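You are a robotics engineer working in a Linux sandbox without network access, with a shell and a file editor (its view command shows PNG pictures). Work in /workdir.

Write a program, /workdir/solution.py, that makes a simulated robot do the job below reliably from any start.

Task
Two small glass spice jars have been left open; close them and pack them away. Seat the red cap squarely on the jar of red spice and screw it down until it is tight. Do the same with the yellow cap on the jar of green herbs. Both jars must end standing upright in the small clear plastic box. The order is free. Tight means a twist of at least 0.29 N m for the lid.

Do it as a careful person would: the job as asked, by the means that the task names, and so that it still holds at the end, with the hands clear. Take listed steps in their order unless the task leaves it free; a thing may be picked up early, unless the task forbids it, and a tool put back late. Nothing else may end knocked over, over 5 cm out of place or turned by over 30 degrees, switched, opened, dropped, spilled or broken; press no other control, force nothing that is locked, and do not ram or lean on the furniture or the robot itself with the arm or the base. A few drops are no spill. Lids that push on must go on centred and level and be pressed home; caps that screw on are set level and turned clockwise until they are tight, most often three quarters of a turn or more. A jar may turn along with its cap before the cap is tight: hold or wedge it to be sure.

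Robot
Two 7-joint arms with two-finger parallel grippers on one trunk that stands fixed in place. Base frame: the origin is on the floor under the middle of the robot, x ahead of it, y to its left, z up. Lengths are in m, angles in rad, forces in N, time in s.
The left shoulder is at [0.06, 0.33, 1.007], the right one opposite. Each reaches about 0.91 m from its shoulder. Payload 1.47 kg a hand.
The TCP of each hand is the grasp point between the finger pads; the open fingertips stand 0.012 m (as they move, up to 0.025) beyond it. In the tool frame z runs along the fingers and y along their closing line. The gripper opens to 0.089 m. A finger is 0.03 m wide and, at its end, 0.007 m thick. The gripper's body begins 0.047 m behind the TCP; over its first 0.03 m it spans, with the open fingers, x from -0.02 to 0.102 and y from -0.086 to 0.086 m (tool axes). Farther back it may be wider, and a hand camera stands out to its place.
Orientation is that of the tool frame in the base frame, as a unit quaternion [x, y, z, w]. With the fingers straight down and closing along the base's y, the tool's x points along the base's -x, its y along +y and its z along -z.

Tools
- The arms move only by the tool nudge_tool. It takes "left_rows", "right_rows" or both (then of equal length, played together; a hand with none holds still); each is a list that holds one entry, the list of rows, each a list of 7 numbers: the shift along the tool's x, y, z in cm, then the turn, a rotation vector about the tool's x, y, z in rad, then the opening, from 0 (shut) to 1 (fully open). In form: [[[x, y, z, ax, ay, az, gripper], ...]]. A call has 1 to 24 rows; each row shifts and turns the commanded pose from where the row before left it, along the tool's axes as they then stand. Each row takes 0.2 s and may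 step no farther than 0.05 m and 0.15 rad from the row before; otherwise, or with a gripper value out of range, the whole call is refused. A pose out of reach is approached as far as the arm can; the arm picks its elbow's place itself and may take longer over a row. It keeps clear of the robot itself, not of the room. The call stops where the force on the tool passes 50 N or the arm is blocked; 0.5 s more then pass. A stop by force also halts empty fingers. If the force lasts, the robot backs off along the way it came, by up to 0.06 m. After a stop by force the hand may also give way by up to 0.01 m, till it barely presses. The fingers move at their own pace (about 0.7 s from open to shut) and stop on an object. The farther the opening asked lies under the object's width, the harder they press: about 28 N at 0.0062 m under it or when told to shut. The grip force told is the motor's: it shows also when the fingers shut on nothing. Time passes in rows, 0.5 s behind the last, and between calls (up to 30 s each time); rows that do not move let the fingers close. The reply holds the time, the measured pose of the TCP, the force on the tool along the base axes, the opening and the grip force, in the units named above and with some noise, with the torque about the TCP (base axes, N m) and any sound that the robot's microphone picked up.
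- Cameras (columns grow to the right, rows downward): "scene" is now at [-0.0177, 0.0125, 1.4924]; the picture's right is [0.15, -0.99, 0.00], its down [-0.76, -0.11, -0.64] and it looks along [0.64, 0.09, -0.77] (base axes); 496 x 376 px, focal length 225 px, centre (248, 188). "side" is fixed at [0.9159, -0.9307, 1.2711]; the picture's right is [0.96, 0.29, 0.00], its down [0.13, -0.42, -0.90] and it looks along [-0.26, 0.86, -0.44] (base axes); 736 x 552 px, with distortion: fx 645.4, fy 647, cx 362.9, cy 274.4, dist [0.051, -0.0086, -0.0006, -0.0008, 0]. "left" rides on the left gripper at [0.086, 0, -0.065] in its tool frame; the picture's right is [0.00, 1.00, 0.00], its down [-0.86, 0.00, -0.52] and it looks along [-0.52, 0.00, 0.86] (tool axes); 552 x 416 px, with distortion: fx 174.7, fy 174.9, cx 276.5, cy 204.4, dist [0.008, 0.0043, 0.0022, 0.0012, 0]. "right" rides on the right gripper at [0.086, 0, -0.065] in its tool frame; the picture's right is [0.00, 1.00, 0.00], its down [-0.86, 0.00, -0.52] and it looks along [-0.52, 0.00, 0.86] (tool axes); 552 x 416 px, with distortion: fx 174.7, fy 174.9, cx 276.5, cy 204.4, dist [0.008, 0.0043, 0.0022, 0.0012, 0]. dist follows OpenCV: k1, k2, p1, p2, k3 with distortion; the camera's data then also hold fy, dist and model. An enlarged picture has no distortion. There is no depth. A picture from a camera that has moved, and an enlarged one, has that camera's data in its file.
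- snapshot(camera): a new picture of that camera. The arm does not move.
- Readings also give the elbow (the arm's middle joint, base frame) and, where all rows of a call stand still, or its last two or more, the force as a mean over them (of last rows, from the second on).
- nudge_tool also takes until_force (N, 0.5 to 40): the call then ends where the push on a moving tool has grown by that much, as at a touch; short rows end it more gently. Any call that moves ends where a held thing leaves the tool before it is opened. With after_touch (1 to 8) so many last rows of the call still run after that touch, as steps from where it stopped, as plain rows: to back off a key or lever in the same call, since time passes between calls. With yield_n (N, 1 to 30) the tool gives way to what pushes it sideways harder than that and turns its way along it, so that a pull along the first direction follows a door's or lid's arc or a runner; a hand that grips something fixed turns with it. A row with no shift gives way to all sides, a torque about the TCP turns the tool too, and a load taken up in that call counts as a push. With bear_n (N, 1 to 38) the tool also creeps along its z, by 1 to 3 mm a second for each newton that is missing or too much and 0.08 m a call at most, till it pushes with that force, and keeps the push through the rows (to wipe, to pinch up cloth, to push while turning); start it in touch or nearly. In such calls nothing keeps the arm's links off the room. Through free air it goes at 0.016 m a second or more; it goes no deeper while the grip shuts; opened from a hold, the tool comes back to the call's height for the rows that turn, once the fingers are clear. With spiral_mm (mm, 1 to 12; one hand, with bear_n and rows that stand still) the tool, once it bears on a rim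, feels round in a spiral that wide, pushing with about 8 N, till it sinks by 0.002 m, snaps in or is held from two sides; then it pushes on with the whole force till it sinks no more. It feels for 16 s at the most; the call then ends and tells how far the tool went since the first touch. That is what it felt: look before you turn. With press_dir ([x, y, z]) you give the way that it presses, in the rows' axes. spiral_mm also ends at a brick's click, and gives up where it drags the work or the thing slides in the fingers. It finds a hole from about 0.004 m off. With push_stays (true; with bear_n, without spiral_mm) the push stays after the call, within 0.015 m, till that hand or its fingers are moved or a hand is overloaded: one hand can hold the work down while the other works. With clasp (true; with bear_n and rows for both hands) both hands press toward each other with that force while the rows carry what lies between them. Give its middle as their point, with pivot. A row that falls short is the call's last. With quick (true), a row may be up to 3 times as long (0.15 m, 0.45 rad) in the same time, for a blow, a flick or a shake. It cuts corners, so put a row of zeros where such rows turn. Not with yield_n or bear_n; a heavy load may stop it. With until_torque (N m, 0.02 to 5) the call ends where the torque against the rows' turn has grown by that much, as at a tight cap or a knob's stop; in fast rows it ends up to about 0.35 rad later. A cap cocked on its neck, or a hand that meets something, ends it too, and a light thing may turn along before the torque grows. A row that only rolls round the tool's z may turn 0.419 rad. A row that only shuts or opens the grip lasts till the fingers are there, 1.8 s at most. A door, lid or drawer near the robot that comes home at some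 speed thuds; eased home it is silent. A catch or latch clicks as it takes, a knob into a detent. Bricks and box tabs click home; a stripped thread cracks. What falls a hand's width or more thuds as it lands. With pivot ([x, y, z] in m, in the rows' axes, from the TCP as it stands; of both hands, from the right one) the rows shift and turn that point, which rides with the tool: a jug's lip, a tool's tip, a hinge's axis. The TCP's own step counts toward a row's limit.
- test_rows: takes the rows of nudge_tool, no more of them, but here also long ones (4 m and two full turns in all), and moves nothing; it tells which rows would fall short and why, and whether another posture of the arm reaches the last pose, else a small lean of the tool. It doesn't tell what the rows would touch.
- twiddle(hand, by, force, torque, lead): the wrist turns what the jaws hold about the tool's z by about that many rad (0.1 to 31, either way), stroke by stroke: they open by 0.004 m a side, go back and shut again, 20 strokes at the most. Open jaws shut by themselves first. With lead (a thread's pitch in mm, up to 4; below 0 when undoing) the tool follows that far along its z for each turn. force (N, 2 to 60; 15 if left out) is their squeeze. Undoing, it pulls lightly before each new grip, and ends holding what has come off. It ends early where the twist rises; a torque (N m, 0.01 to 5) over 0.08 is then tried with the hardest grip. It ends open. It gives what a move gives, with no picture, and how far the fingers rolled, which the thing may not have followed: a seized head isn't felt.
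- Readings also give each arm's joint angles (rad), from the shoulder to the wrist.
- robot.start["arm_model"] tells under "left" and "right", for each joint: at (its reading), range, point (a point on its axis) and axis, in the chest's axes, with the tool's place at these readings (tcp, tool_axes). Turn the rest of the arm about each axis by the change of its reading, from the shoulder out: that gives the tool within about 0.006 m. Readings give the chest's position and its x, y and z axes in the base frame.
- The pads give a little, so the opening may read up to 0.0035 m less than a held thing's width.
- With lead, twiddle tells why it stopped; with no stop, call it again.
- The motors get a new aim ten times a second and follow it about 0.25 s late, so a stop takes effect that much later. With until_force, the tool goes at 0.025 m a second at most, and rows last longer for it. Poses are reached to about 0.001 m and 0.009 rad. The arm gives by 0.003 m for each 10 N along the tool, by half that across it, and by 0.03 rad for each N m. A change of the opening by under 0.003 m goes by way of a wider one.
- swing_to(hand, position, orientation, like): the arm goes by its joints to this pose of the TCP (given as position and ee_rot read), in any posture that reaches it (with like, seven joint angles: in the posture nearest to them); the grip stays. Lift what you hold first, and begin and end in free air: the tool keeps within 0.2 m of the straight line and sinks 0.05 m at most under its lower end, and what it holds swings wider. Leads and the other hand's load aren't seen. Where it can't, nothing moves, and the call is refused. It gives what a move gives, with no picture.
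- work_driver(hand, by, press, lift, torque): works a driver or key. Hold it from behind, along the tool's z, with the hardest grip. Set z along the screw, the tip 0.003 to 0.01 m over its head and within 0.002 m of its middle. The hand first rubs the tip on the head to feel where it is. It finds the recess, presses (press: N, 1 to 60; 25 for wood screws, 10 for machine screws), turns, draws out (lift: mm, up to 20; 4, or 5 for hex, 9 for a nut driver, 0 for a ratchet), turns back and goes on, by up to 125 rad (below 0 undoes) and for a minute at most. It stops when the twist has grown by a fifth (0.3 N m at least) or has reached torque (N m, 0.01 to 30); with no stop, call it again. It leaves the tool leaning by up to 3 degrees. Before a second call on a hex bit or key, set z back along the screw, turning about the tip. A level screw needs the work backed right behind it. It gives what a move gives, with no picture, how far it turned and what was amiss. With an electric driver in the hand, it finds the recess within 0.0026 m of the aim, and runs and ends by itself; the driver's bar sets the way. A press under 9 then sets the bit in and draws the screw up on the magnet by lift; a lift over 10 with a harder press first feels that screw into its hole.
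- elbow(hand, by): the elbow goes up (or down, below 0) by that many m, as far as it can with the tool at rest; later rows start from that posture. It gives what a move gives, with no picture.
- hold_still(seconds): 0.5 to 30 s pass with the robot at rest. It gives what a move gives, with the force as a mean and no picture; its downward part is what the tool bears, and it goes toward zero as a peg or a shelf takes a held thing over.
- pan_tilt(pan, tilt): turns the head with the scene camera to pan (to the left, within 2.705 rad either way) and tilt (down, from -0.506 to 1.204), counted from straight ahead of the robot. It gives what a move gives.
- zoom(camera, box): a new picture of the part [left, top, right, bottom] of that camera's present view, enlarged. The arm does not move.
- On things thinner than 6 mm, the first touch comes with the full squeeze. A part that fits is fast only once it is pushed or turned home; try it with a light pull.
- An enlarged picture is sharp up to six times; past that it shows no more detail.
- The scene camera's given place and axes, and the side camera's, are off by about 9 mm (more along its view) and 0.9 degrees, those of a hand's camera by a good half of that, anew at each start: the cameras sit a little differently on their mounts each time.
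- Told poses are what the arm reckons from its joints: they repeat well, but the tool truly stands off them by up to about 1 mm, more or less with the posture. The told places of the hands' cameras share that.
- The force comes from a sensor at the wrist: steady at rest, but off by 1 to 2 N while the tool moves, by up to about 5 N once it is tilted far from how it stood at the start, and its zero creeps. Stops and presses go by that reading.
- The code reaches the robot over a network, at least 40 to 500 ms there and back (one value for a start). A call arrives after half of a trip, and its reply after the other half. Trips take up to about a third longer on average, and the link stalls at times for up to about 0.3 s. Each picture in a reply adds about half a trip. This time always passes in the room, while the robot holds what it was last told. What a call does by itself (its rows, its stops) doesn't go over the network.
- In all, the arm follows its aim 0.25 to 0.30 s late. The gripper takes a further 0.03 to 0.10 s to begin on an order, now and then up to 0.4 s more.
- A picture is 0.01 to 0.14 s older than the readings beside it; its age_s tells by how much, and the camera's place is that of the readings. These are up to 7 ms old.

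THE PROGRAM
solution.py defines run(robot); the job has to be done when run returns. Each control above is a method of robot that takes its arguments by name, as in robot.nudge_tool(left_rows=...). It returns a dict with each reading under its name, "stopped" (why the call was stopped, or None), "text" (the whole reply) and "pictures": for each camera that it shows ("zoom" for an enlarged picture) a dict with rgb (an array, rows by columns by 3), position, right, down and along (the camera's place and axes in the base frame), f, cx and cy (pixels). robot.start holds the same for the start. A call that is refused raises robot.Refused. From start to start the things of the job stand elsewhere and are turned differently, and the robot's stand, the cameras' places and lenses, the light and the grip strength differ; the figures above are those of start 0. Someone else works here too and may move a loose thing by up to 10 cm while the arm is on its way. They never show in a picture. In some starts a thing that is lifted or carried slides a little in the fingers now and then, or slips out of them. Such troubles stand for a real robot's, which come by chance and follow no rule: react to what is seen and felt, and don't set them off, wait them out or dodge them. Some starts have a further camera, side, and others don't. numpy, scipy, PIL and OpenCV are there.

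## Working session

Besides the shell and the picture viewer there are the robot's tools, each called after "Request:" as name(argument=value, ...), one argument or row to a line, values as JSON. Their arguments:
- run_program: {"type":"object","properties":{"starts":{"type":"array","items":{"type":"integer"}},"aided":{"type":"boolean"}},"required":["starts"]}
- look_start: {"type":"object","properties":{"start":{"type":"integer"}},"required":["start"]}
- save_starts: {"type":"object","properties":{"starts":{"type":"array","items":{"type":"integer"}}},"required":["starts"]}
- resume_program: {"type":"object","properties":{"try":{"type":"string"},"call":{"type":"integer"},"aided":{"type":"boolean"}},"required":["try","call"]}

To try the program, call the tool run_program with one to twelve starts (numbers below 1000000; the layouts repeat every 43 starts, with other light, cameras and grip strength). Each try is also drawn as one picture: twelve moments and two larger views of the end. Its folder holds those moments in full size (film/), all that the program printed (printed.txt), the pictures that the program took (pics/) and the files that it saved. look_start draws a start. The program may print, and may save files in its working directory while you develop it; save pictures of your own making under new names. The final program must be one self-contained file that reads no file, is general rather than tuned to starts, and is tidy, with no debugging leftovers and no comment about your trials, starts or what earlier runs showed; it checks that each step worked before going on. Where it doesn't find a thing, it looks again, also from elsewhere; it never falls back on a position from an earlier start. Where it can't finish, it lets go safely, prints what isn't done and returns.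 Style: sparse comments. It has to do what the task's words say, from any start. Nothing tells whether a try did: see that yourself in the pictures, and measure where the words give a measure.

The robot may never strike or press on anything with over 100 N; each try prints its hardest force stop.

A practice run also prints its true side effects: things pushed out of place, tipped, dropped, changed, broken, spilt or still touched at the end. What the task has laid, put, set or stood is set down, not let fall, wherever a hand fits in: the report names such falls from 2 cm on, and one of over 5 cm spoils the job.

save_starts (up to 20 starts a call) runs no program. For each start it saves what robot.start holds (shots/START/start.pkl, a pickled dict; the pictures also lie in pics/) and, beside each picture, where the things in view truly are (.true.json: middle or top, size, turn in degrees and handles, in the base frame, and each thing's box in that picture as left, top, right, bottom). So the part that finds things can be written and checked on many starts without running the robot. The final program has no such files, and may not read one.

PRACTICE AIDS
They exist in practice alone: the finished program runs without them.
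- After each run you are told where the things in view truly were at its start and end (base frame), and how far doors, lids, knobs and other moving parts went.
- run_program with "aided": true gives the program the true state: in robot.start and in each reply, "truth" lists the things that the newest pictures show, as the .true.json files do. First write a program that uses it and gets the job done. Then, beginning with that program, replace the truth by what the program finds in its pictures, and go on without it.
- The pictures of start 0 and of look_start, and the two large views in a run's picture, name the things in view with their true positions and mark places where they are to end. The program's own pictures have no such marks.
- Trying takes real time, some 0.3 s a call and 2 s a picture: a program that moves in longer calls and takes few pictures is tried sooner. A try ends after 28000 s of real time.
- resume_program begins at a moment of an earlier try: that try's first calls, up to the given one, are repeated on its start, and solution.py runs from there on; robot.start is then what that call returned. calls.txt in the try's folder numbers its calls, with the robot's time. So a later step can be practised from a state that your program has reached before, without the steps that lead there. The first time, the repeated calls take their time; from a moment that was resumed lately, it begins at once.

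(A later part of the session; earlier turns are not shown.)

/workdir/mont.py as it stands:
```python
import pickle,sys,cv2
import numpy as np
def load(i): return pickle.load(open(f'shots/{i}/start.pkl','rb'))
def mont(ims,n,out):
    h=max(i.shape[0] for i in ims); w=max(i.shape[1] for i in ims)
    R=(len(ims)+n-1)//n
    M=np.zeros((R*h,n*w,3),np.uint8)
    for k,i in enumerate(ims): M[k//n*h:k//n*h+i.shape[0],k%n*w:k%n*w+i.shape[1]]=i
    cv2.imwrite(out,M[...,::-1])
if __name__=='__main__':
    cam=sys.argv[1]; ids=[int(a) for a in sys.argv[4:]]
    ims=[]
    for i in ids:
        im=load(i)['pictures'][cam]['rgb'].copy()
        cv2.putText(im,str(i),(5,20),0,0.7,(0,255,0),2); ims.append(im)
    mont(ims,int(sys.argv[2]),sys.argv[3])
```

View /workdir/v/a.png

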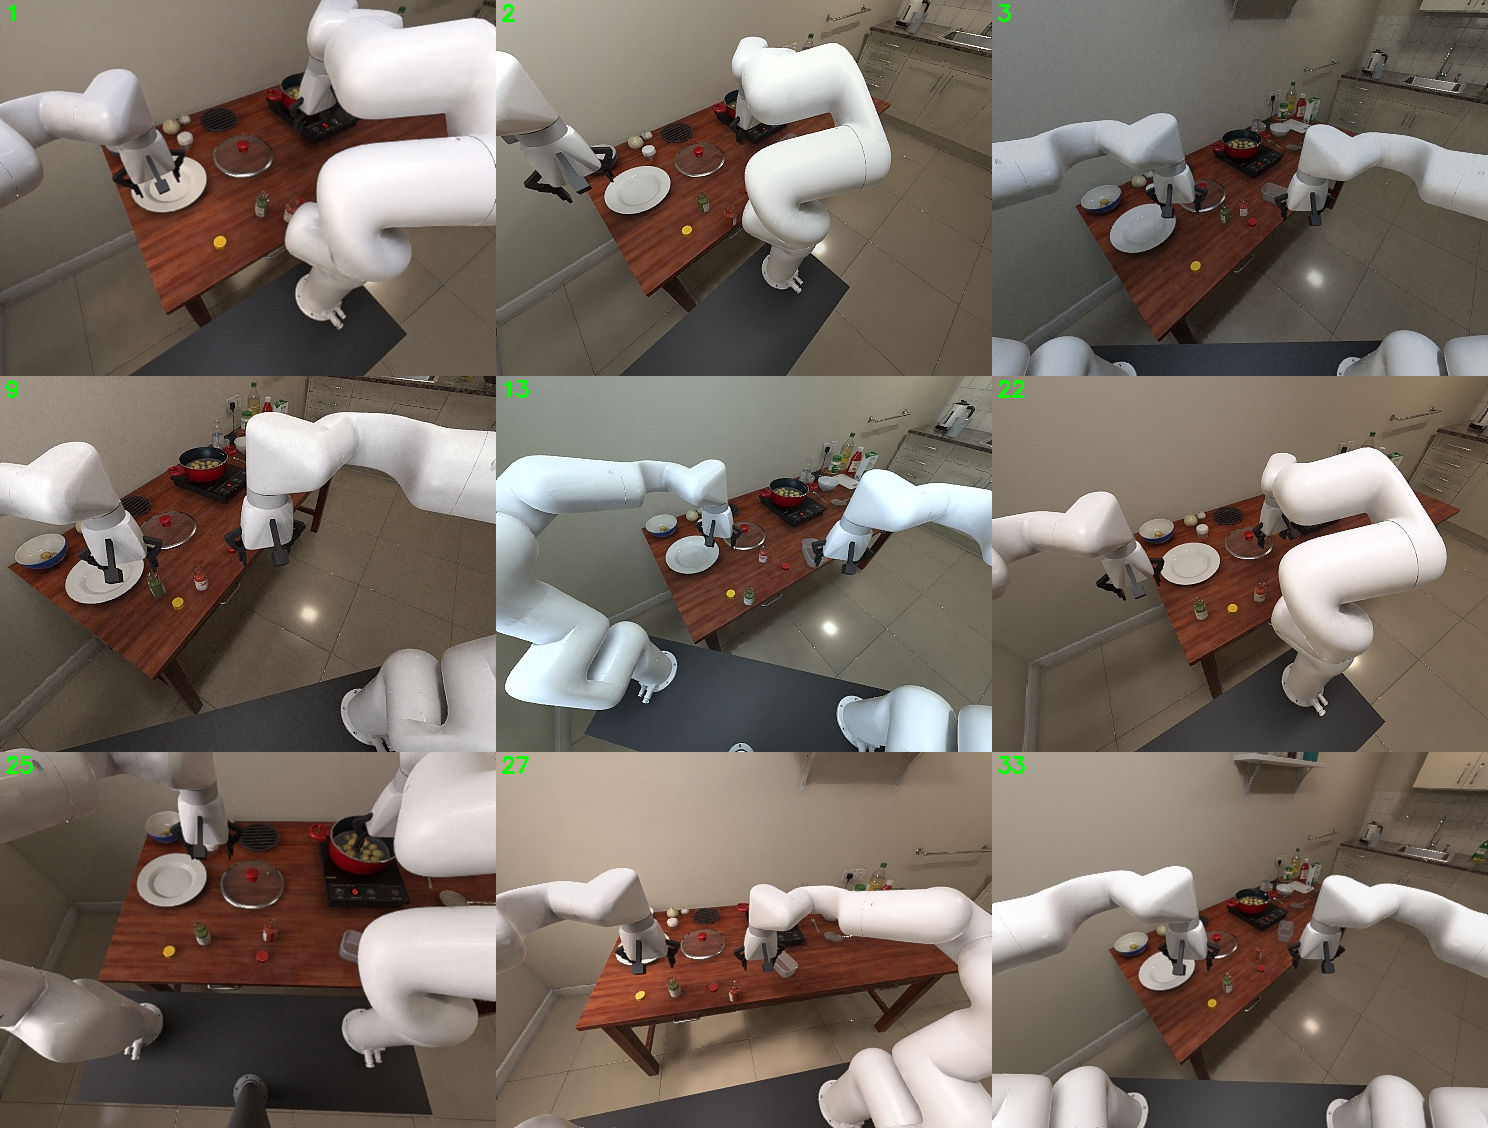

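View /workdir/v/b.png

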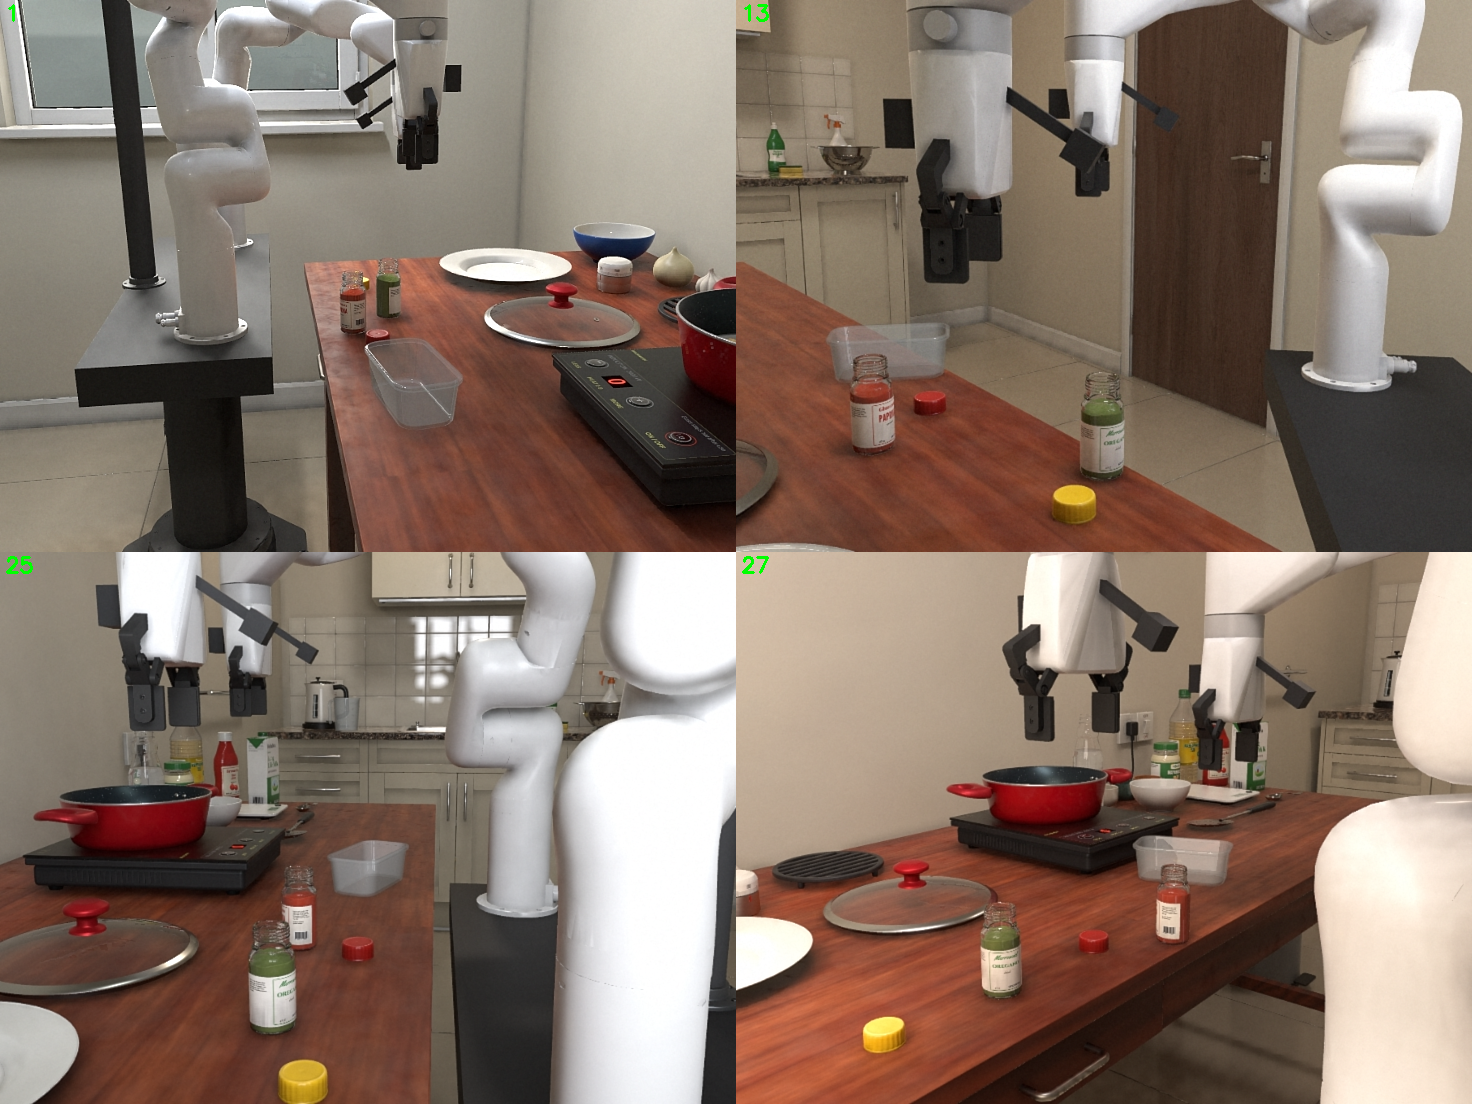

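```bash
cd /workdir; cat > lay.py <<'E'
import pickle,json,glob
import numpy as np
def truth(i):
    th={}
    for f in glob.glob(f'shots/{i}/pics/*.true.json'):
        for t in json.load(open(f))['things']:
            p=t.get('centre',t.get('top'))
            th[(t['name'],tuple(p))]=t
    o={}
    lids=[]
    for (n,p),t in th.items():
        if n=='lid': lids.append(np.array(p))
        elif n=='food box': o['box']=np.array(p[:2]);o['yaw']=t['yaw']
        else: o[n.split()[0]]=np.array(p)
    lids.sort(key=lambda p:p[1])
    o['lids']=lids
    return o
if __name__=='__main__':
  for i in range(43):
    o=truth(i)
    if len(o['lids'])<2:
        if i==9: o['lids']=truth(52)['lids']
        else: print(i,o); continue
    r,y=o['lids']; d=(y-r)[:2]; a=np.arctan2(d[1],d[0])
    a0=np.radians(round((np.degrees(a)-88)/45)*45)
    R=np.array([[np.cos(a0),np.sin(a0)],[-np.sin(a0),np.cos(a0)]])
    T=lambda p:np.round(R@(p[:2]-r[:2]),3)
    dR=lambda p:round(float(np.hypot(p[0]-.06,p[1]+.33)),2)
    dL=lambda p:round(float(np.hypot(p[0]-.06,p[1]-.33)),2)
    print(i,int(np.degrees(a0)),'rob',T(np.zeros(2)),'y',T(y),'pap',T(o['paprika']),'ore',T(o['oregano']),'box',T(o['box']),int(o['yaw']-np.degrees(a0))%180,'| R',dR(o['paprika']),dR(o['oregano']),dR(r),dR(y),dR(o['box']),'L',dL(o['paprika']),dL(o['oregano']),'jj',round(float(np.linalg.norm(o['paprika']-o['oregano'])),3))
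E
python3 lay.py; grep -h -A0 -o '"name": "[a-z -]*", "[a-z]*": \[[^]]*\][^}]*' shots/25/pics/000_side.true.json | grep -v baby
```

```text
0 45 rob [-0.38  0.53] y [0.01 0.31] pap [0.048 0.212] ore [0.138 0.31 ] box [ 0.024 -0.363] 105 | R 0.62 0.71 0.62 0.58 0.86 L 0.53 0.48 jj 0.133
1 0 rob [-0.33  0.48] y [0.01 0.31] pap [-0.031  0.067] ore [0.039 0.135] box [ 0.01  -0.222] 99 | R 0.25 0.31 0.31 0.32 0.47 L 0.78 0.74 jj 0.098
2 0 rob [-0.38  0.48] y [0.01 0.31] pap [-0.069  0.161] ore [0.053 0.199] box [ 0.063 -0.336] 96 | R 0.25 0.38 0.35 0.37 0.62 L 0.7 0.72 jj 0.128
3 45 rob [-0.38   0.479] y [0.01 0.31] pap [ 0.07  -0.012] ore [0.098 0.074] box [ 0.013 -0.206] 14 | R 0.68 0.68 0.61 0.59 0.71 L 0.7 0.63 jj 0.09
4 45 rob [-0.38  0.53] y [0.009 0.31 ] pap [0.053 0.06 ] ore [-0.04   0.144] box [ 0.042 -0.275] 85 | R 0.65 0.54 0.63 0.58 0.81 L 0.68 0.58 jj 0.125
5 0 rob [-0.38  0.48] y [0.01 0.31] pap [-0.025  0.139] ore [-0.006  0.238] box [ 0.069 -0.271] 42 | R 0.3 0.33 0.35 0.37 0.57 L 0.73 0.65 jj 0.101
6 45 rob [-0.38   0.479] y [0.01 0.31] pap [-0.006  0.1  ] ore [0.03  0.239] box [ 0.029 -0.141] 98 | R 0.58 0.6 0.61 0.59 0.69 L 0.58 0.45 jj 0.143
7 45 rob [-0.38   0.479] y [0.01 0.31] pap [0.087 0.066] ore [-0.019  0.189] box [ 0.019 -0.228] 45 | R 0.67 0.55 0.61 0.59 0.73 L 0.63 0.49 jj 0.162
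8 45 rob [-0.38  0.53] y [0.009 0.31 ] pap [-0.04   0.063] ore [-0.047  0.148] box [-0.026 -0.241] 81 | R 0.56 0.54 0.63 0.58 0.74 L 0.66 0.58 jj 0.086
9 45 rob [-0.43  0.58] y [0.01 0.31] pap [-0.013  0.209] ore [0.098 0.31 ] box [-0.02  -0.273] 172 | R 0.62 0.72 0.69 0.63 0.83 L 0.58 0.53 jj 0.149
10 45 rob [-0.43  0.53] y [0.011 0.31 ] pap [0.077 0.172] ore [-0.     0.242] box [-0.028 -0.211] 179 | R 0.7 0.62 0.67 0.63 0.75 L 0.6 0.5 jj 0.104
11 45 rob [-0.38  0.53] y [0.009 0.31 ] pap [0.071 0.099] ore [-0.033  0.121] box [-0.007 -0.256] 26 | R 0.66 0.55 0.63 0.58 0.76 L 0.65 0.6 jj 0.106
12 45 rob [-0.43   0.479] y [0.01 0.31] pap [-0.069  0.153] ore [-0.066  0.323] box [ 0.061 -0.195] 94 | R 0.55 0.57 0.65 0.64 0.79 L 0.52 0.36 jj 0.17
13 45 rob [-0.38   0.479] y [0.01 0.31] pap [0.097 0.067] ore [-0.061  0.262] box [-0.021 -0.163] 153 | R 0.68 0.51 0.61 0.59 0.66 L 0.64 0.41 jj 0.25
14 45 rob [-0.38   0.479] y [0.01 0.31] pap [-0.069  0.056] ore [0.056 0.129] box [-0.007 -0.225] 149 | R 0.52 0.63 0.61 0.59 0.71 L 0.62 0.56 jj 0.145
15 45 rob [-0.38  0.58] y [0.01 0.31] pap [0.07  0.012] ore [-0.014  0.206] box [ 0.035 -0.254] 124 | R 0.7 0.57 0.65 0.58 0.82 L 0.78 0.57 jj 0.212
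16 45 rob [-0.33  0.53] y [0.01 0.31] pap [0.089 0.16 ] ore [0.065 0.376] box [ 0.008 -0.274] 10 | R 0.62 0.6 0.58 0.53 0.75 L 0.58 0.36 jj 0.218
17 45 rob [-0.43   0.479] y [0.01 0.31] pap [ 0.067 -0.022] ore [-0.04   0.153] box [-0.001 -0.281] 167 | R 0.72 0.58 0.65 0.64 0.79 L 0.73 0.53 jj 0.206
18 0 rob [-0.33  0.48] y [0.01 0.31] pap [0.056 0.11 ] ore [-0.063  0.22 ] box [ 0.047 -0.273] 41 | R 0.33 0.22 0.31 0.32 0.53 L 0.77 0.63 jj 0.162
19 45 rob [-0.38  0.53] y [0.009 0.31 ] pap [0.1   0.091] ore [-0.029  0.23 ] box [-0.012 -0.218] 167 | R 0.69 0.54 0.63 0.58 0.73 L 0.66 0.5 jj 0.189
20 0 rob [-0.33  0.48] y [0.01 0.31] pap [-0.044  0.109] ore [-0.05  0.18] box [ 0.039 -0.299] 93 | R 0.23 0.22 0.31 0.32 0.55 L 0.74 0.67 jj 0.071
21 45 rob [-0.38  0.53] y [0.009 0.31 ] pap [-0.038  0.126] ore [0.006 0.224] box [ 0.055 -0.303] 143 | R 0.55 0.58 0.63 0.58 0.84 L 0.6 0.51 jj 0.108
22 0 rob [-0.38  0.58] y [0.01 0.31] pap [0.001 0.191] ore [0.048 0.421] box [ 0.042 -0.243] 49 | R 0.33 0.41 0.41 0.34 0.61 L 0.79 0.61 jj 0.235
23 45 rob [-0.38  0.53] y [0.01 0.31] pap [-0.062 -0.052] ore [0.075 0.157] box [-0.018 -0.226] 19 | R 0.59 0.65 0.62 0.58 0.73 L 0.77 0.59 jj 0.249
24 45 rob [-0.38  0.48] y [0.011 0.31 ] pap [0.081 0.147] ore [0.016 0.23 ] box [ 0.05  -0.244] 67 | R 0.65 0.59 0.61 0.59 0.77 L 0.56 0.46 jj 0.105
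25 {'paprika': array([ 0.355, -0.055,  0.81 ]), 'oregano': array([0.339, 0.169, 0.81 ]), 'box': array([ 0.296, -0.359]), 'yaw': 70.0, 'less': array([ 0.515, -0.3  ,  0.822]), 'more': array([ 0.514, -0.41 ,  0.822]), 'baby': array([ 0.712, -0.351,  0.84 ]), 'hob': array([ 0.513, -0.493,  0.822]), 'two-handled': array([ 0.698, -0.397,  0.862]), 'lids': []}
26 45 rob [-0.38   0.479] y [0.01 0.31] pap [-0.012  0.128] ore [-0.057  0.314] box [ 0.068 -0.264] 99 | R 0.56 0.53 0.61 0.59 0.79 L 0.55 0.36 jj 0.191
27 0 rob [-0.53 -0.02] y [0.01 0.31] pap [-0.065 -0.086] ore [0.    0.163] box [ 0.077 -0.336] 21 | R 0.48 0.7 0.59 0.82 0.55 L 0.57 0.49 jj 0.257
28 45 rob [-0.43   0.479] y [0.01 0.31] pap [0.066 0.12 ] ore [0.104 0.203] box [ 0.012 -0.258] 19 | R 0.69 0.72 0.65 0.64 0.78 L 0.59 0.53 jj 0.092
29 45 rob [-0.33   0.581] y [0.01  0.311] pap [0.088 0.129] ore [0.013 0.226] box [ 0.001 -0.151] 58 | R 0.63 0.54 0.6 0.53 0.69 L 0.66 0.55 jj 0.122
30 45 rob [-0.38  0.53] y [0.009 0.31 ] pap [-0.055  0.089] ore [-0.032  0.228] box [ 0.053 -0.22 ] 114 | R 0.54 0.54 0.63 0.58 0.78 L 0.63 0.5 jj 0.141
31 45 rob [-0.38  0.53] y [0.009 0.31 ] pap [-0.034  0.144] ore [0.059 0.194] box [-0.004 -0.216] 21 | R 0.55 0.63 0.63 0.58 0.74 L 0.58 0.55 jj 0.106
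32 45 rob [-0.38  0.58] y [0.01 0.31] pap [-0.004  0.146] ore [-0.055  0.315] box [ 0.013 -0.208] 44 | R 0.59 0.52 0.65 0.58 0.78 L 0.63 0.46 jj 0.177
33 45 rob [-0.38  0.53] y [0.009 0.31 ] pap [ 0.073 -0.053] ore [0.024 0.209] box [ 0.09  -0.333] 120 | R 0.71 0.6 0.63 0.58 0.88 L 0.79 0.53 jj 0.267
34 45 rob [-0.38  0.53] y [0.009 0.31 ] pap [0.037 0.11 ] ore [-0.004  0.206] box [-0.004 -0.144] 94 | R 0.63 0.57 0.63 0.58 0.69 L 0.63 0.53 jj 0.105
35 45 rob [-0.431  0.53 ] y [0.01 0.31] pap [0.035 0.124] ore [0.086 0.279] box [-0.008 -0.304] 104 | R 0.67 0.71 0.67 0.63 0.83 L 0.63 0.5 jj 0.163
36 45 rob [-0.38  0.58] y [0.01 0.31] pap [0.1   0.017] ore [-0.047  0.11 ] box [-0.022 -0.214] 69 | R 0.73 0.56 0.65 0.58 0.76 L 0.78 0.66 jj 0.174
37 45 rob [-0.38  0.53] y [0.009 0.31 ] pap [-0.043  0.095] ore [0.086 0.183] box [-0.023 -0.243] 23 | R 0.55 0.66 0.63 0.58 0.74 L 0.63 0.57 jj 0.156
38 45 rob [-0.43   0.479] y [0.01 0.31] pap [-0.022  0.145] ore [0.048 0.18 ] box [ 0.013 -0.29 ] 166 | R 0.6 0.67 0.65 0.64 0.8 L 0.54 0.53 jj 0.078
39 45 rob [-0.38  0.58] y [0.01 0.31] pap [0.001 0.081] ore [-0.066  0.113] box [ 0.003 -0.317] 53 | R 0.61 0.54 0.65 0.58 0.85 L 0.7 0.66 jj 0.074
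40 45 rob [-0.38   0.479] y [0.01 0.31] pap [0.054 0.115] ore [0.105 0.332] box [ 0.004 -0.158] 32 | R 0.63 0.69 0.61 0.59 0.68 L 0.58 0.4 jj 0.223
41 45 rob [-0.33  0.53] y [0.01 0.31] pap [0.074 0.103] ore [-0.037  0.252] box [ 0.019 -0.209] 0 | R 0.61 0.48 0.58 0.53 0.71 L 0.63 0.47 jj 0.186
42 45 rob [-0.33  0.53] y [0.01 0.31] pap [0.008 0.083] ore [0.076 0.341] box [-0.025 -0.294] 131 | R 0.56 0.6 0.58 0.53 0.74 L 0.64 0.4 jj 0.267
"name": "paprika jar", "centre": [0.355, -0.055, 0.81], "size": [0.043, 0.043, 0.1], "yaw": 102.0, "tilt": 0, "foot_top_z": [0.76, 0.86], "box": [282, 313, 318, 400]
"name": "oregano jar", "centre": [0.339, 0.169, 0.81], "size": [0.043, 0.043, 0.1], "yaw": -113.0, "tilt": 0, "foot_top_z": [0.76, 0.86], "box": [248, 368, 296, 484]
"name": "food box", "top": [0.296, -0.359, 0.764], "size": [0.13, 0.058], "yaw": 70.0
"name": "less heat key", "centre": [0.515, -0.3, 0.822], "handles": [[0.515, -0.3, 0.823]], "moves": "slides", "axis": [0.0, 0.0, -1.0], "now": -0.0, "shut_open": [0.0, 0.002], "box": [221, 300, 236, 304]
"name": "more heat key", "centre": [0.514, -0.41, 0.822], "handles": [[0.514, -0.41, 0.823]], "moves": "slides", "axis": [0.0, 0.0, -1.0], "now": -0.0, "shut_open": [0.0, 0.002], "box": [240, 287, 253, 290]
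"name": "hob power key", "centre": [0.513, -0.493, 0.822], "handles": [[0.513, -0.493, 0.823]], "moves": "slides", "axis": [0.0, 0.0, -1.0], "now": -0.0, "shut_open": [0.0, 0.002], "box": [252, 278, 264, 281]
"name": "two-handled pan", "centre": [0.698, -0.397, 0.862], "size": [0.407, 0.247, 0.08], "yaw": -107.0, "tilt": 0, "foot_top_z": [0.822, 0.902], "handles": [[0.639, -0.58, 0.892], [0.755, -0.213, 0.892]], "box": [33, 231, 219, 300]
```

```bash
cd /workdir; cat > solution.py <<'E'
import numpy as np, pickle
from scipy.spatial.transform import Rotation as Rot
def pose(r,h): return np.array(r[h+'_position']), Rot.from_quat(r[h+'_ee_rot']).as_matrix()
def rows(p0,R0,p1,R1,g):
    rv=Rot.from_matrix(R0.T@R1).as_rotvec()
    n=max(1,int(np.ceil(max(np.linalg.norm(p1-p0)/0.045,np.linalg.norm(rv)/0.14))))
    out=[];R=R0
    for k in range(n):
        d=R.T@(p1-p0)/n
        out.append([*(d*100),*(rv/n),g]); R=R@Rot.from_rotvec(rv/n).as_matrix()
    return [[float(x) for x in r] for r in out]
def proj(c,p):
    d=p-c['position']; z=d@c['along']
    return c['cx']+c['f']*(d@c['right'])/z, c['cy']+c['f']*(d@c['down'])/z, z
def run(robot):
    s=robot.start; r=s; log=[]
    c=s['pictures']['side']
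    h='left'
    p,R=pose(r,h)
    tgt=np.array([0.52,0.1,0.93])
    v=tgt-c['position']; a=np.arctan2(v[1],v[0])
    for yaw,g in [(a,1),(a,0.42),(a,0.0),(a+np.pi/2,0.42)]:
        y=(yaw+np.pi/2)%np.pi-np.pi/2
        R1=Rot.from_euler('z',y).as_matrix()@np.diag([-1.,1,-1])
        p,R=pose(r,h)
        rr=rows(p,R,tgt,R1,g)
        r=robot.nudge_tool(left_rows=[rr+[[0,0,0,0,0,0,g]]*2])
        print(r['text']); print(list(r['pictures']))
        u,w,z=proj(c,tgt+[0,0,0.09]); k=c['f']*0.15/z
        q=robot.zoom(camera='side',box=[int(u-k),int(w-k),int(u+k),int(w+k)])
        print(q['text']); z=q['pictures']['zoom']; print({a:(b.shape if a=='rgb' else b) for a,b in z.items()})
        log.append((pose(r,h),z))
    q=robot.test_rows(left_rows=[[[0,0,-30,0,0,0,1],[-60,0,0,0,0,0,1]]]); print(q)
    q=robot.zoom(camera='left',box=[176,150,376,350]); z=q['pictures']['zoom']; print({a:(b.shape if a=='rgb' else b) for a,b in z.items()})
    q=robot.pan_tilt(pan=0.1,tilt=0.9); print(list(q['pictures']))
    pickle.dump(log,open('geo.pkl','wb'))
E
```

```text
(no output)
```

Request:
run_program(
  starts=[13],
  aided=true,
)

```text
start 13: the program ran to its end; ended at 11 s after 11 calls; force stops 0; side effects: none; picture: runs/004_start13/film.png
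truly, at the start (base frame, m): paprika jar middle [0.629, 0.046, 0.81], turned -104.0 degrees; oregano jar middle [0.38, 0.072, 0.81], turned -127.0 degrees; food box top [0.709, -0.2, 0.764], turned 18.0 degrees; lid middle [0.396, 0.156, 0.769], turned -45.0 degrees; serving plate middle [0.583, 0.407, 0.772], turned -45.0 degrees; lid middle [0.608, -0.07, 0.769], turned -45.0 degrees; left table drawer middle [0.6, 0.106, 0.661], slid to 0.0 (shut 0.0, open 0.32); food box middle [0.709, -0.2, 0.79], turned 18.0 degrees; glass pan lid middle [0.802, 0.181, 0.796], turned -15.0 degrees; dial middle [0.804, 0.43, 0.808], turned to 0.0 degrees (shut 0.0, open 355.0)
truly, at the end (base frame, m): paprika jar middle [0.629, 0.046, 0.81], turned -104.0 degrees; oregano jar middle [0.38, 0.072, 0.81], turned -127.0 degrees; food box top [0.709, -0.2, 0.764], turned 18.0 degrees; lid middle [0.396, 0.156, 0.769], turned -45.0 degrees; lid middle [0.608, -0.07, 0.769], turned -45.0 degrees; left table drawer middle [0.6, 0.106, 0.661], slid to 0.0 (shut 0.0, open 0.32); glass pan lid middle [0.802, 0.181, 0.796], turned -15.0 degrees; serving plate middle [0.583, 0.407, 0.772], turned -45.0 degrees; food box middle [0.709, -0.2, 0.79], turned 18.0 degrees
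truly, parts that move: left table drawer slides from 0 (shut) to 320 (open) mm: 0 at the start, 0 to 0 on the way, 0 at the end; dial turns from 0 (shut) to 355 (open) degrees: 0 at the start, 0 to 0 on the way, 0 at the end
.155, -0.244, 1.309, -2.548]
right_elbow: [0.059, -0.41, 1.294]
left joints allow a turn about the tool's z of: [1.396, -5.236]
chest position: [-0.0002, -0.0001, 1.0067]
chest axes: [[1.0, 0.0, 0.0], [0.0, 1.0, 0.0], [0.0, 0.0, 1.0]]
head pan, tilt: [0.19, 0.881]
[]
1.72 times; it has an f, cx and cy of its own
{'position': array([0.3049, 0.7648, 1.0875]), 'right': array([-0.9941, -0.1081,  0.    ]), 'down': array([-0.0192,  0.1764, -0.9841]), 'along': array([ 0.1064, -0.9784, -0.1774]), 'f': 1264.4, 'cx': 628.1, 'cy': 376.1, 'age_s': 0.047, 'rgb': (550, 736, 3)}
{'stopped': None, 'text': 'left hand would fall short: row 2 (row 2: joint 1 at its end (1 is at the shoulder); short by 0.601 m and 0.0 rad; no clear posture reaches the last pose from here)', 'left hand would fall short': 'row 2 (row 2: joint 1 at its end (1 is at the shoulder); short by 0.601 m and 0.0 rad; no clear posture reaches the last pose from here)', 'truth': [{'name': 'paprika jar', 'centre': [0.629, 0.046, 0.81], 'size': [0.043, 0.043, 0.1], 'yaw': -104.0, 'tilt': 0, 'foot_top_z': [0.76, 0.86]}, {'name': 'oregano jar', 'centre': [0.38, 0.072, 0.81], 'size': [0.043, 0.043, 0.1], 'yaw': -127.0, 'tilt': 0, 'foot_top_z': [0.76, 0.86]}, {'name': 'food box', 'top': [0.709, -0.2, 0.764], 'size': [0.13, 0.058], 'yaw': 18.0}, {'name': 'lid', 'centre': [0.396, 0.156, 0.769], 'size': [0.039, 0.039, 0.018], 'yaw': -45.0, 'tilt': 0, 'foot_top_z': [0.76, 0.778]}, {'name': 'lid', 'centre': [0.608, -0.07, 0.769], 'size': [0.039, 0.039, 0.018], 'yaw': -45.0, 'tilt': 0, 'foot_top_z': [0.76, 0.778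]}, {'name': 'left table drawer', 'centre': [0.6, 0.106, 0.661], 'handles': [[0.458, -0.037, 0.672]], 'moves': 'slides', 'axis': [-0.71, -0.71, 0.0], 'now': 0.0, 'shut_open': [0.0, 0.32]}, {'name': 'glass pan lid', 'centre': [0.802, 0.181, 0.796], 'size': [0.251, 0.251, 0.072], 'yaw': -15.0, 'tilt': 0, 'foot_top_z': [0.76, 0.831], 'handles': [[0.802, 0.181, 0.822]]}, {'name': 'serving plate', 'centre': [0.583, 0.407, 0.772], 'size': [0.27, 0.266, 0.025], 'yaw': -45.0, 'tilt': 0, 'foot_top_z': [0.76, 0.785]}, {'name': 'food box', 'centre': [0.709, -0.2, 0.79], 'size': [0.162, 0.09, 0.061], 'yaw': 18.0, 'tilt': 0, 'foot_top_z': [0.76, 0.821]}], 'pictures': {}}
{'position': array([0.4379, 0.0729, 0.9937]), 'right': array([-0.3054,  0.9522,  0.0014]), 'down': array([0.815 , 0.2606, 0.5174]), 'along': array([ 0.4924,  0.1592, -0.8557]), 'f': 368.2, 'cx': 277.4, 'cy': 114.6, 'age_s': 0.043, 'rgb': (417, 552, 3)}
[]
```

```bash
cd /workdir; ls -R runs/004_start13 | head -40; head -24 runs/004_start13/printed.txt; cat runs/004_start13/calls.txt | cut -c1-200; cat > geo.py <<'E'
import pickle,cv2,numpy as np
from mont import mont
log=pickle.load(open('runs/004_start13/geo.pkl','rb'))
ims=[]
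for k,((p,R),c) in enumerate(log):
    im=c['rgb'].copy()
    def pr(q):
        d=p+R@np.array(q)-c['position']; z=d@c['along']
        return int(round(c['cx']+c['f']*(d@c['right'])/z)), int(round(c['cy']+c['f']*(d@c['down'])/z))
    for z in np.arange(-0.24,0.03,0.02):
        for u in np.arange(-0.12,0.121,0.02):
            q=(u,0,z) if k==3 else (0,u,z)
            cv2.circle(im,pr(q),2 if abs(u)<1e-6 or abs(z)<1e-6 else 1,(0,255,0) if u>-1e-6 else (255,0,0),-1)
    ims.append(im)
mont(ims,2,'v/a.png')
E
python3 geo.py
```

```text
runs/004_start13:
calls.txt
film
film.png
geo.pkl
pics
printed.txt
solution.py

runs/004_start13/film:
00_0s.png
01_0s.png
02_5s.png
03_5s.png
04_5s.png
05_5s.png
06_11s.png
07_11s.png
08_11s.png
09_11s.png
10_11s.png
11_11s.png

runs/004_start13/pics:
000_left.json
000_left.png
000_right.json
000_right.png
000_scene.json
000_scene.png
000_side.json
000_side.png
002_zoom.json
002_zoom.png
005_zoom.json
005_zoom.png
007_zoom.json
007_zoom.png
009_zoom.json
009_zoom.png
t: 3.3
left_position: [0.5177, 0.1049, 0.9339]
left_ee_rot: [0.562, 0.827, 0.0, -0.001]
left_force: [0.1, 0.1, 0.0]
left_ft_torque: [0.0, 0.02, 0.0]
left_gripper_width: 0.0887
left_gripper_force: 0.0
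left_joint angles: [2.597, -1.627, -1.08, 1.819, -1.501, 2.059, -3.056]
left_elbow: [0.335, 0.443, 1.0151]
left hand out of reach, approached as far as the arm can: row 9 (row 9: joint 7 at its end (1 is at the shoulder); short by 0.007 m and 0.07 rad)
right_position: [0.4231, -0.1871, 1.0312]
right_ee_rot: [0.0, 1.0, 0.0, 0.0]
right_force: [-0.1, -0.2, 0.2]
right_ft_torque: [0.03, -0.02, 0.01]
right_gripper_width: 0.0887
right_gripper_force: 0.0
right_joint angles: [1.15, -0.393, -0.658, 2.155, -0.244, 1.309, -2.548]
right_elbow: [0.059, -0.41, 1.294]
left joints allow a turn about the tool's z of: [0.0, -6.109]
chest position: [-0.0002, -0.0001, 1.0067]
chest axes: [[1.0, 0.0, 0.0], [0.0, 1.0, 0.0], [0.0, 0.0, 1.0]]
head pan, tilt: [0.19, 0.881]
[]
1.72 times; it has an f, cx and cy of its own
1 3.3 s nudge_tool
2 3.4 s zoom
3 5.1 s nudge_tool
4 5.2 s zoom
5 6.1 s nudge_tool
6 6.2 s zoom
7 9.5 s nudge_tool
8 9.6 s zoom
9 9.8 s test_rows
10 9.9 s zoom
11 11.1 s pan_tilt
```

View /workdir/v/a.png

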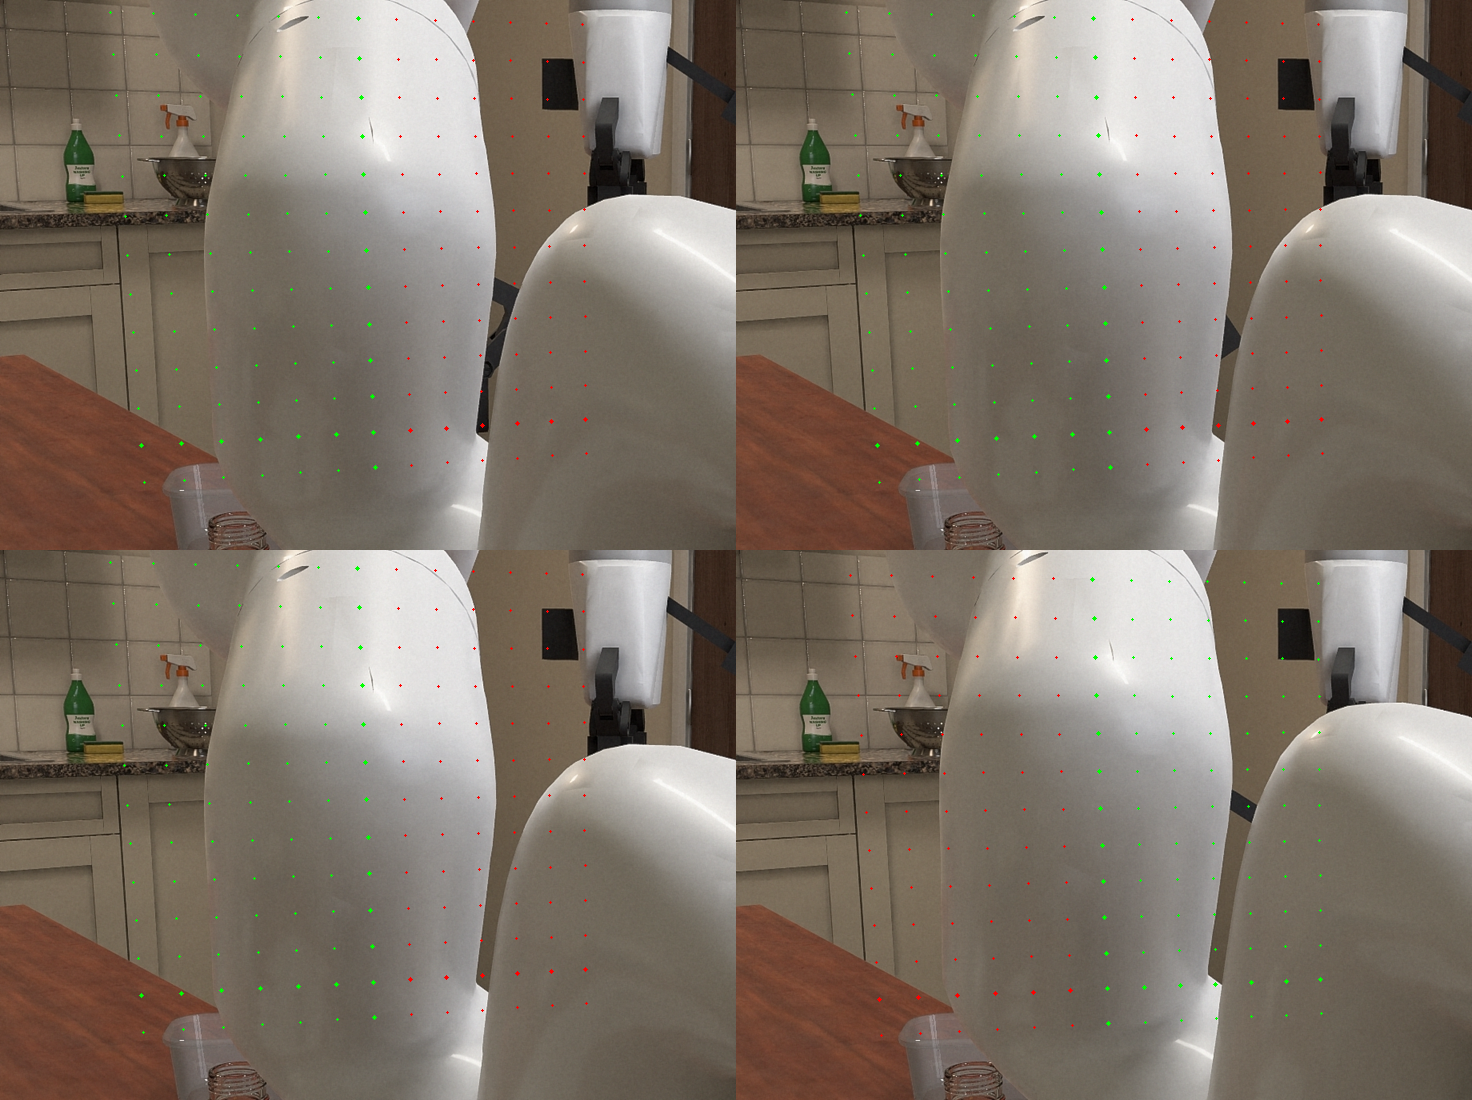

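```bash
cd /workdir; python3 - <<'E'
s=open('solution.py').read()
i=s.index('def run')
s=s[:i]+'''def run(robot):
    s=robot.start; r=s; log=[]
    c=s['pictures']['side']
    h='right'
    p,R=pose(r,h)
    tgt=np.array([0.62,-0.33,0.93])
    v=tgt+[0,0,.06]-c['position']; a=np.arctan2(v[1],v[0])-np.pi
    print(a)
    for y,g in [(a,1),(a,0.42),(a,0.0),(a-np.pi/2,0.42)]:
        R1=Rot.from_euler('z',y).as_matrix()@np.diag([-1.,1,-1])
        p,R=pose(r,h)
        rr=rows(p,R,tgt,R1,g)
        r=robot.nudge_tool(right_rows=[rr+[[0,0,0,0,0,0,g]]*2])
        print([l for l in r['text'].split('\\n') if l.startswith('right') and ('joint' in l or 'reach' in l)])
        u,w,z=proj(c,tgt+[0,0,0.10]); k=c['f']*0.15/z
        q=robot.zoom(camera='side',box=[int(u-k),max(0,int(w-k)),int(u+k),int(w+k)])
        z=q['pictures']['zoom']
        log.append((pose(r,h),z))
    pickle.dump(log,open('geo.pkl','wb'))
'''
open('solution.py','w').write(s)
E
```

```text
(no output)
```

Request:
run_program(
  starts=[0],
  aided=true,
)

```text
start 0: the program ran to its end; ended at 11 s after 8 calls; force stops 0; side effects: none; picture: runs/005_start0/film.png
truly, at the start (base frame, m): paprika jar middle [0.527, 0.078, 0.81], turned -32.0 degrees; oregano jar middle [0.521, 0.211, 0.81], turned -173.0 degrees; food box top [0.917, -0.346, 0.764], turned -30.0 degrees; lid middle [0.431, 0.12, 0.769], turned -45.0 degrees; serving plate middle [0.619, 0.371, 0.772], turned -45.0 degrees; lid middle [0.643, -0.106, 0.769], turned -45.0 degrees
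truly, at the end (base frame, m): paprika jar middle [0.527, 0.078, 0.81], turned -32.0 degrees; oregano jar middle [0.521, 0.211, 0.81], turned -173.0 degrees; lid middle [0.643, -0.106, 0.769], turned -45.0 degrees; lid middle [0.431, 0.12, 0.769], turned -45.0 degrees; food box middle [0.917, -0.346, 0.79], turned -30.0 degrees; serving plate middle [0.619, 0.371, 0.772], turned -45.0 degrees; less heat key middle [1.001, -0.131, 0.822], slid to -0.0 (shut 0.0, open 0.002)
truly, parts that move: less heat key slides from 0 (shut) to 2 (open) mm: -0 at the start, -0 to -0 on the way, -0 at the end
-1.113092680383664
['right_joint angles: [0.649, 0.438, -0.773, 1.71, 0.333, 1.134, -2.248]', "right joints allow a turn about the tool's z of: [5.76, -0.873]"]
['right_joint angles: [0.648, 0.44, -0.771, 1.705, 0.335, 1.136, -2.25]', "right joints allow a turn about the tool's z of: [5.76, -0.873]"]
['right_joint angles: [0.649, 0.436, -0.773, 1.71, 0.333, 1.133, -2.248]', "right joints allow a turn about the tool's z of: [5.76, -0.873]"]
['right_joint angles: [0.845, 0.55, -1.04, 1.707, 0.506, 1.18, -0.789]', "right joints allow a turn about the tool's z of: [4.189, -2.443]"]
```

```bash
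cd /workdir; sed -i 's/004_start13/005_start0/' geo.py; python3 geo.py
```

```text
(no output)
```

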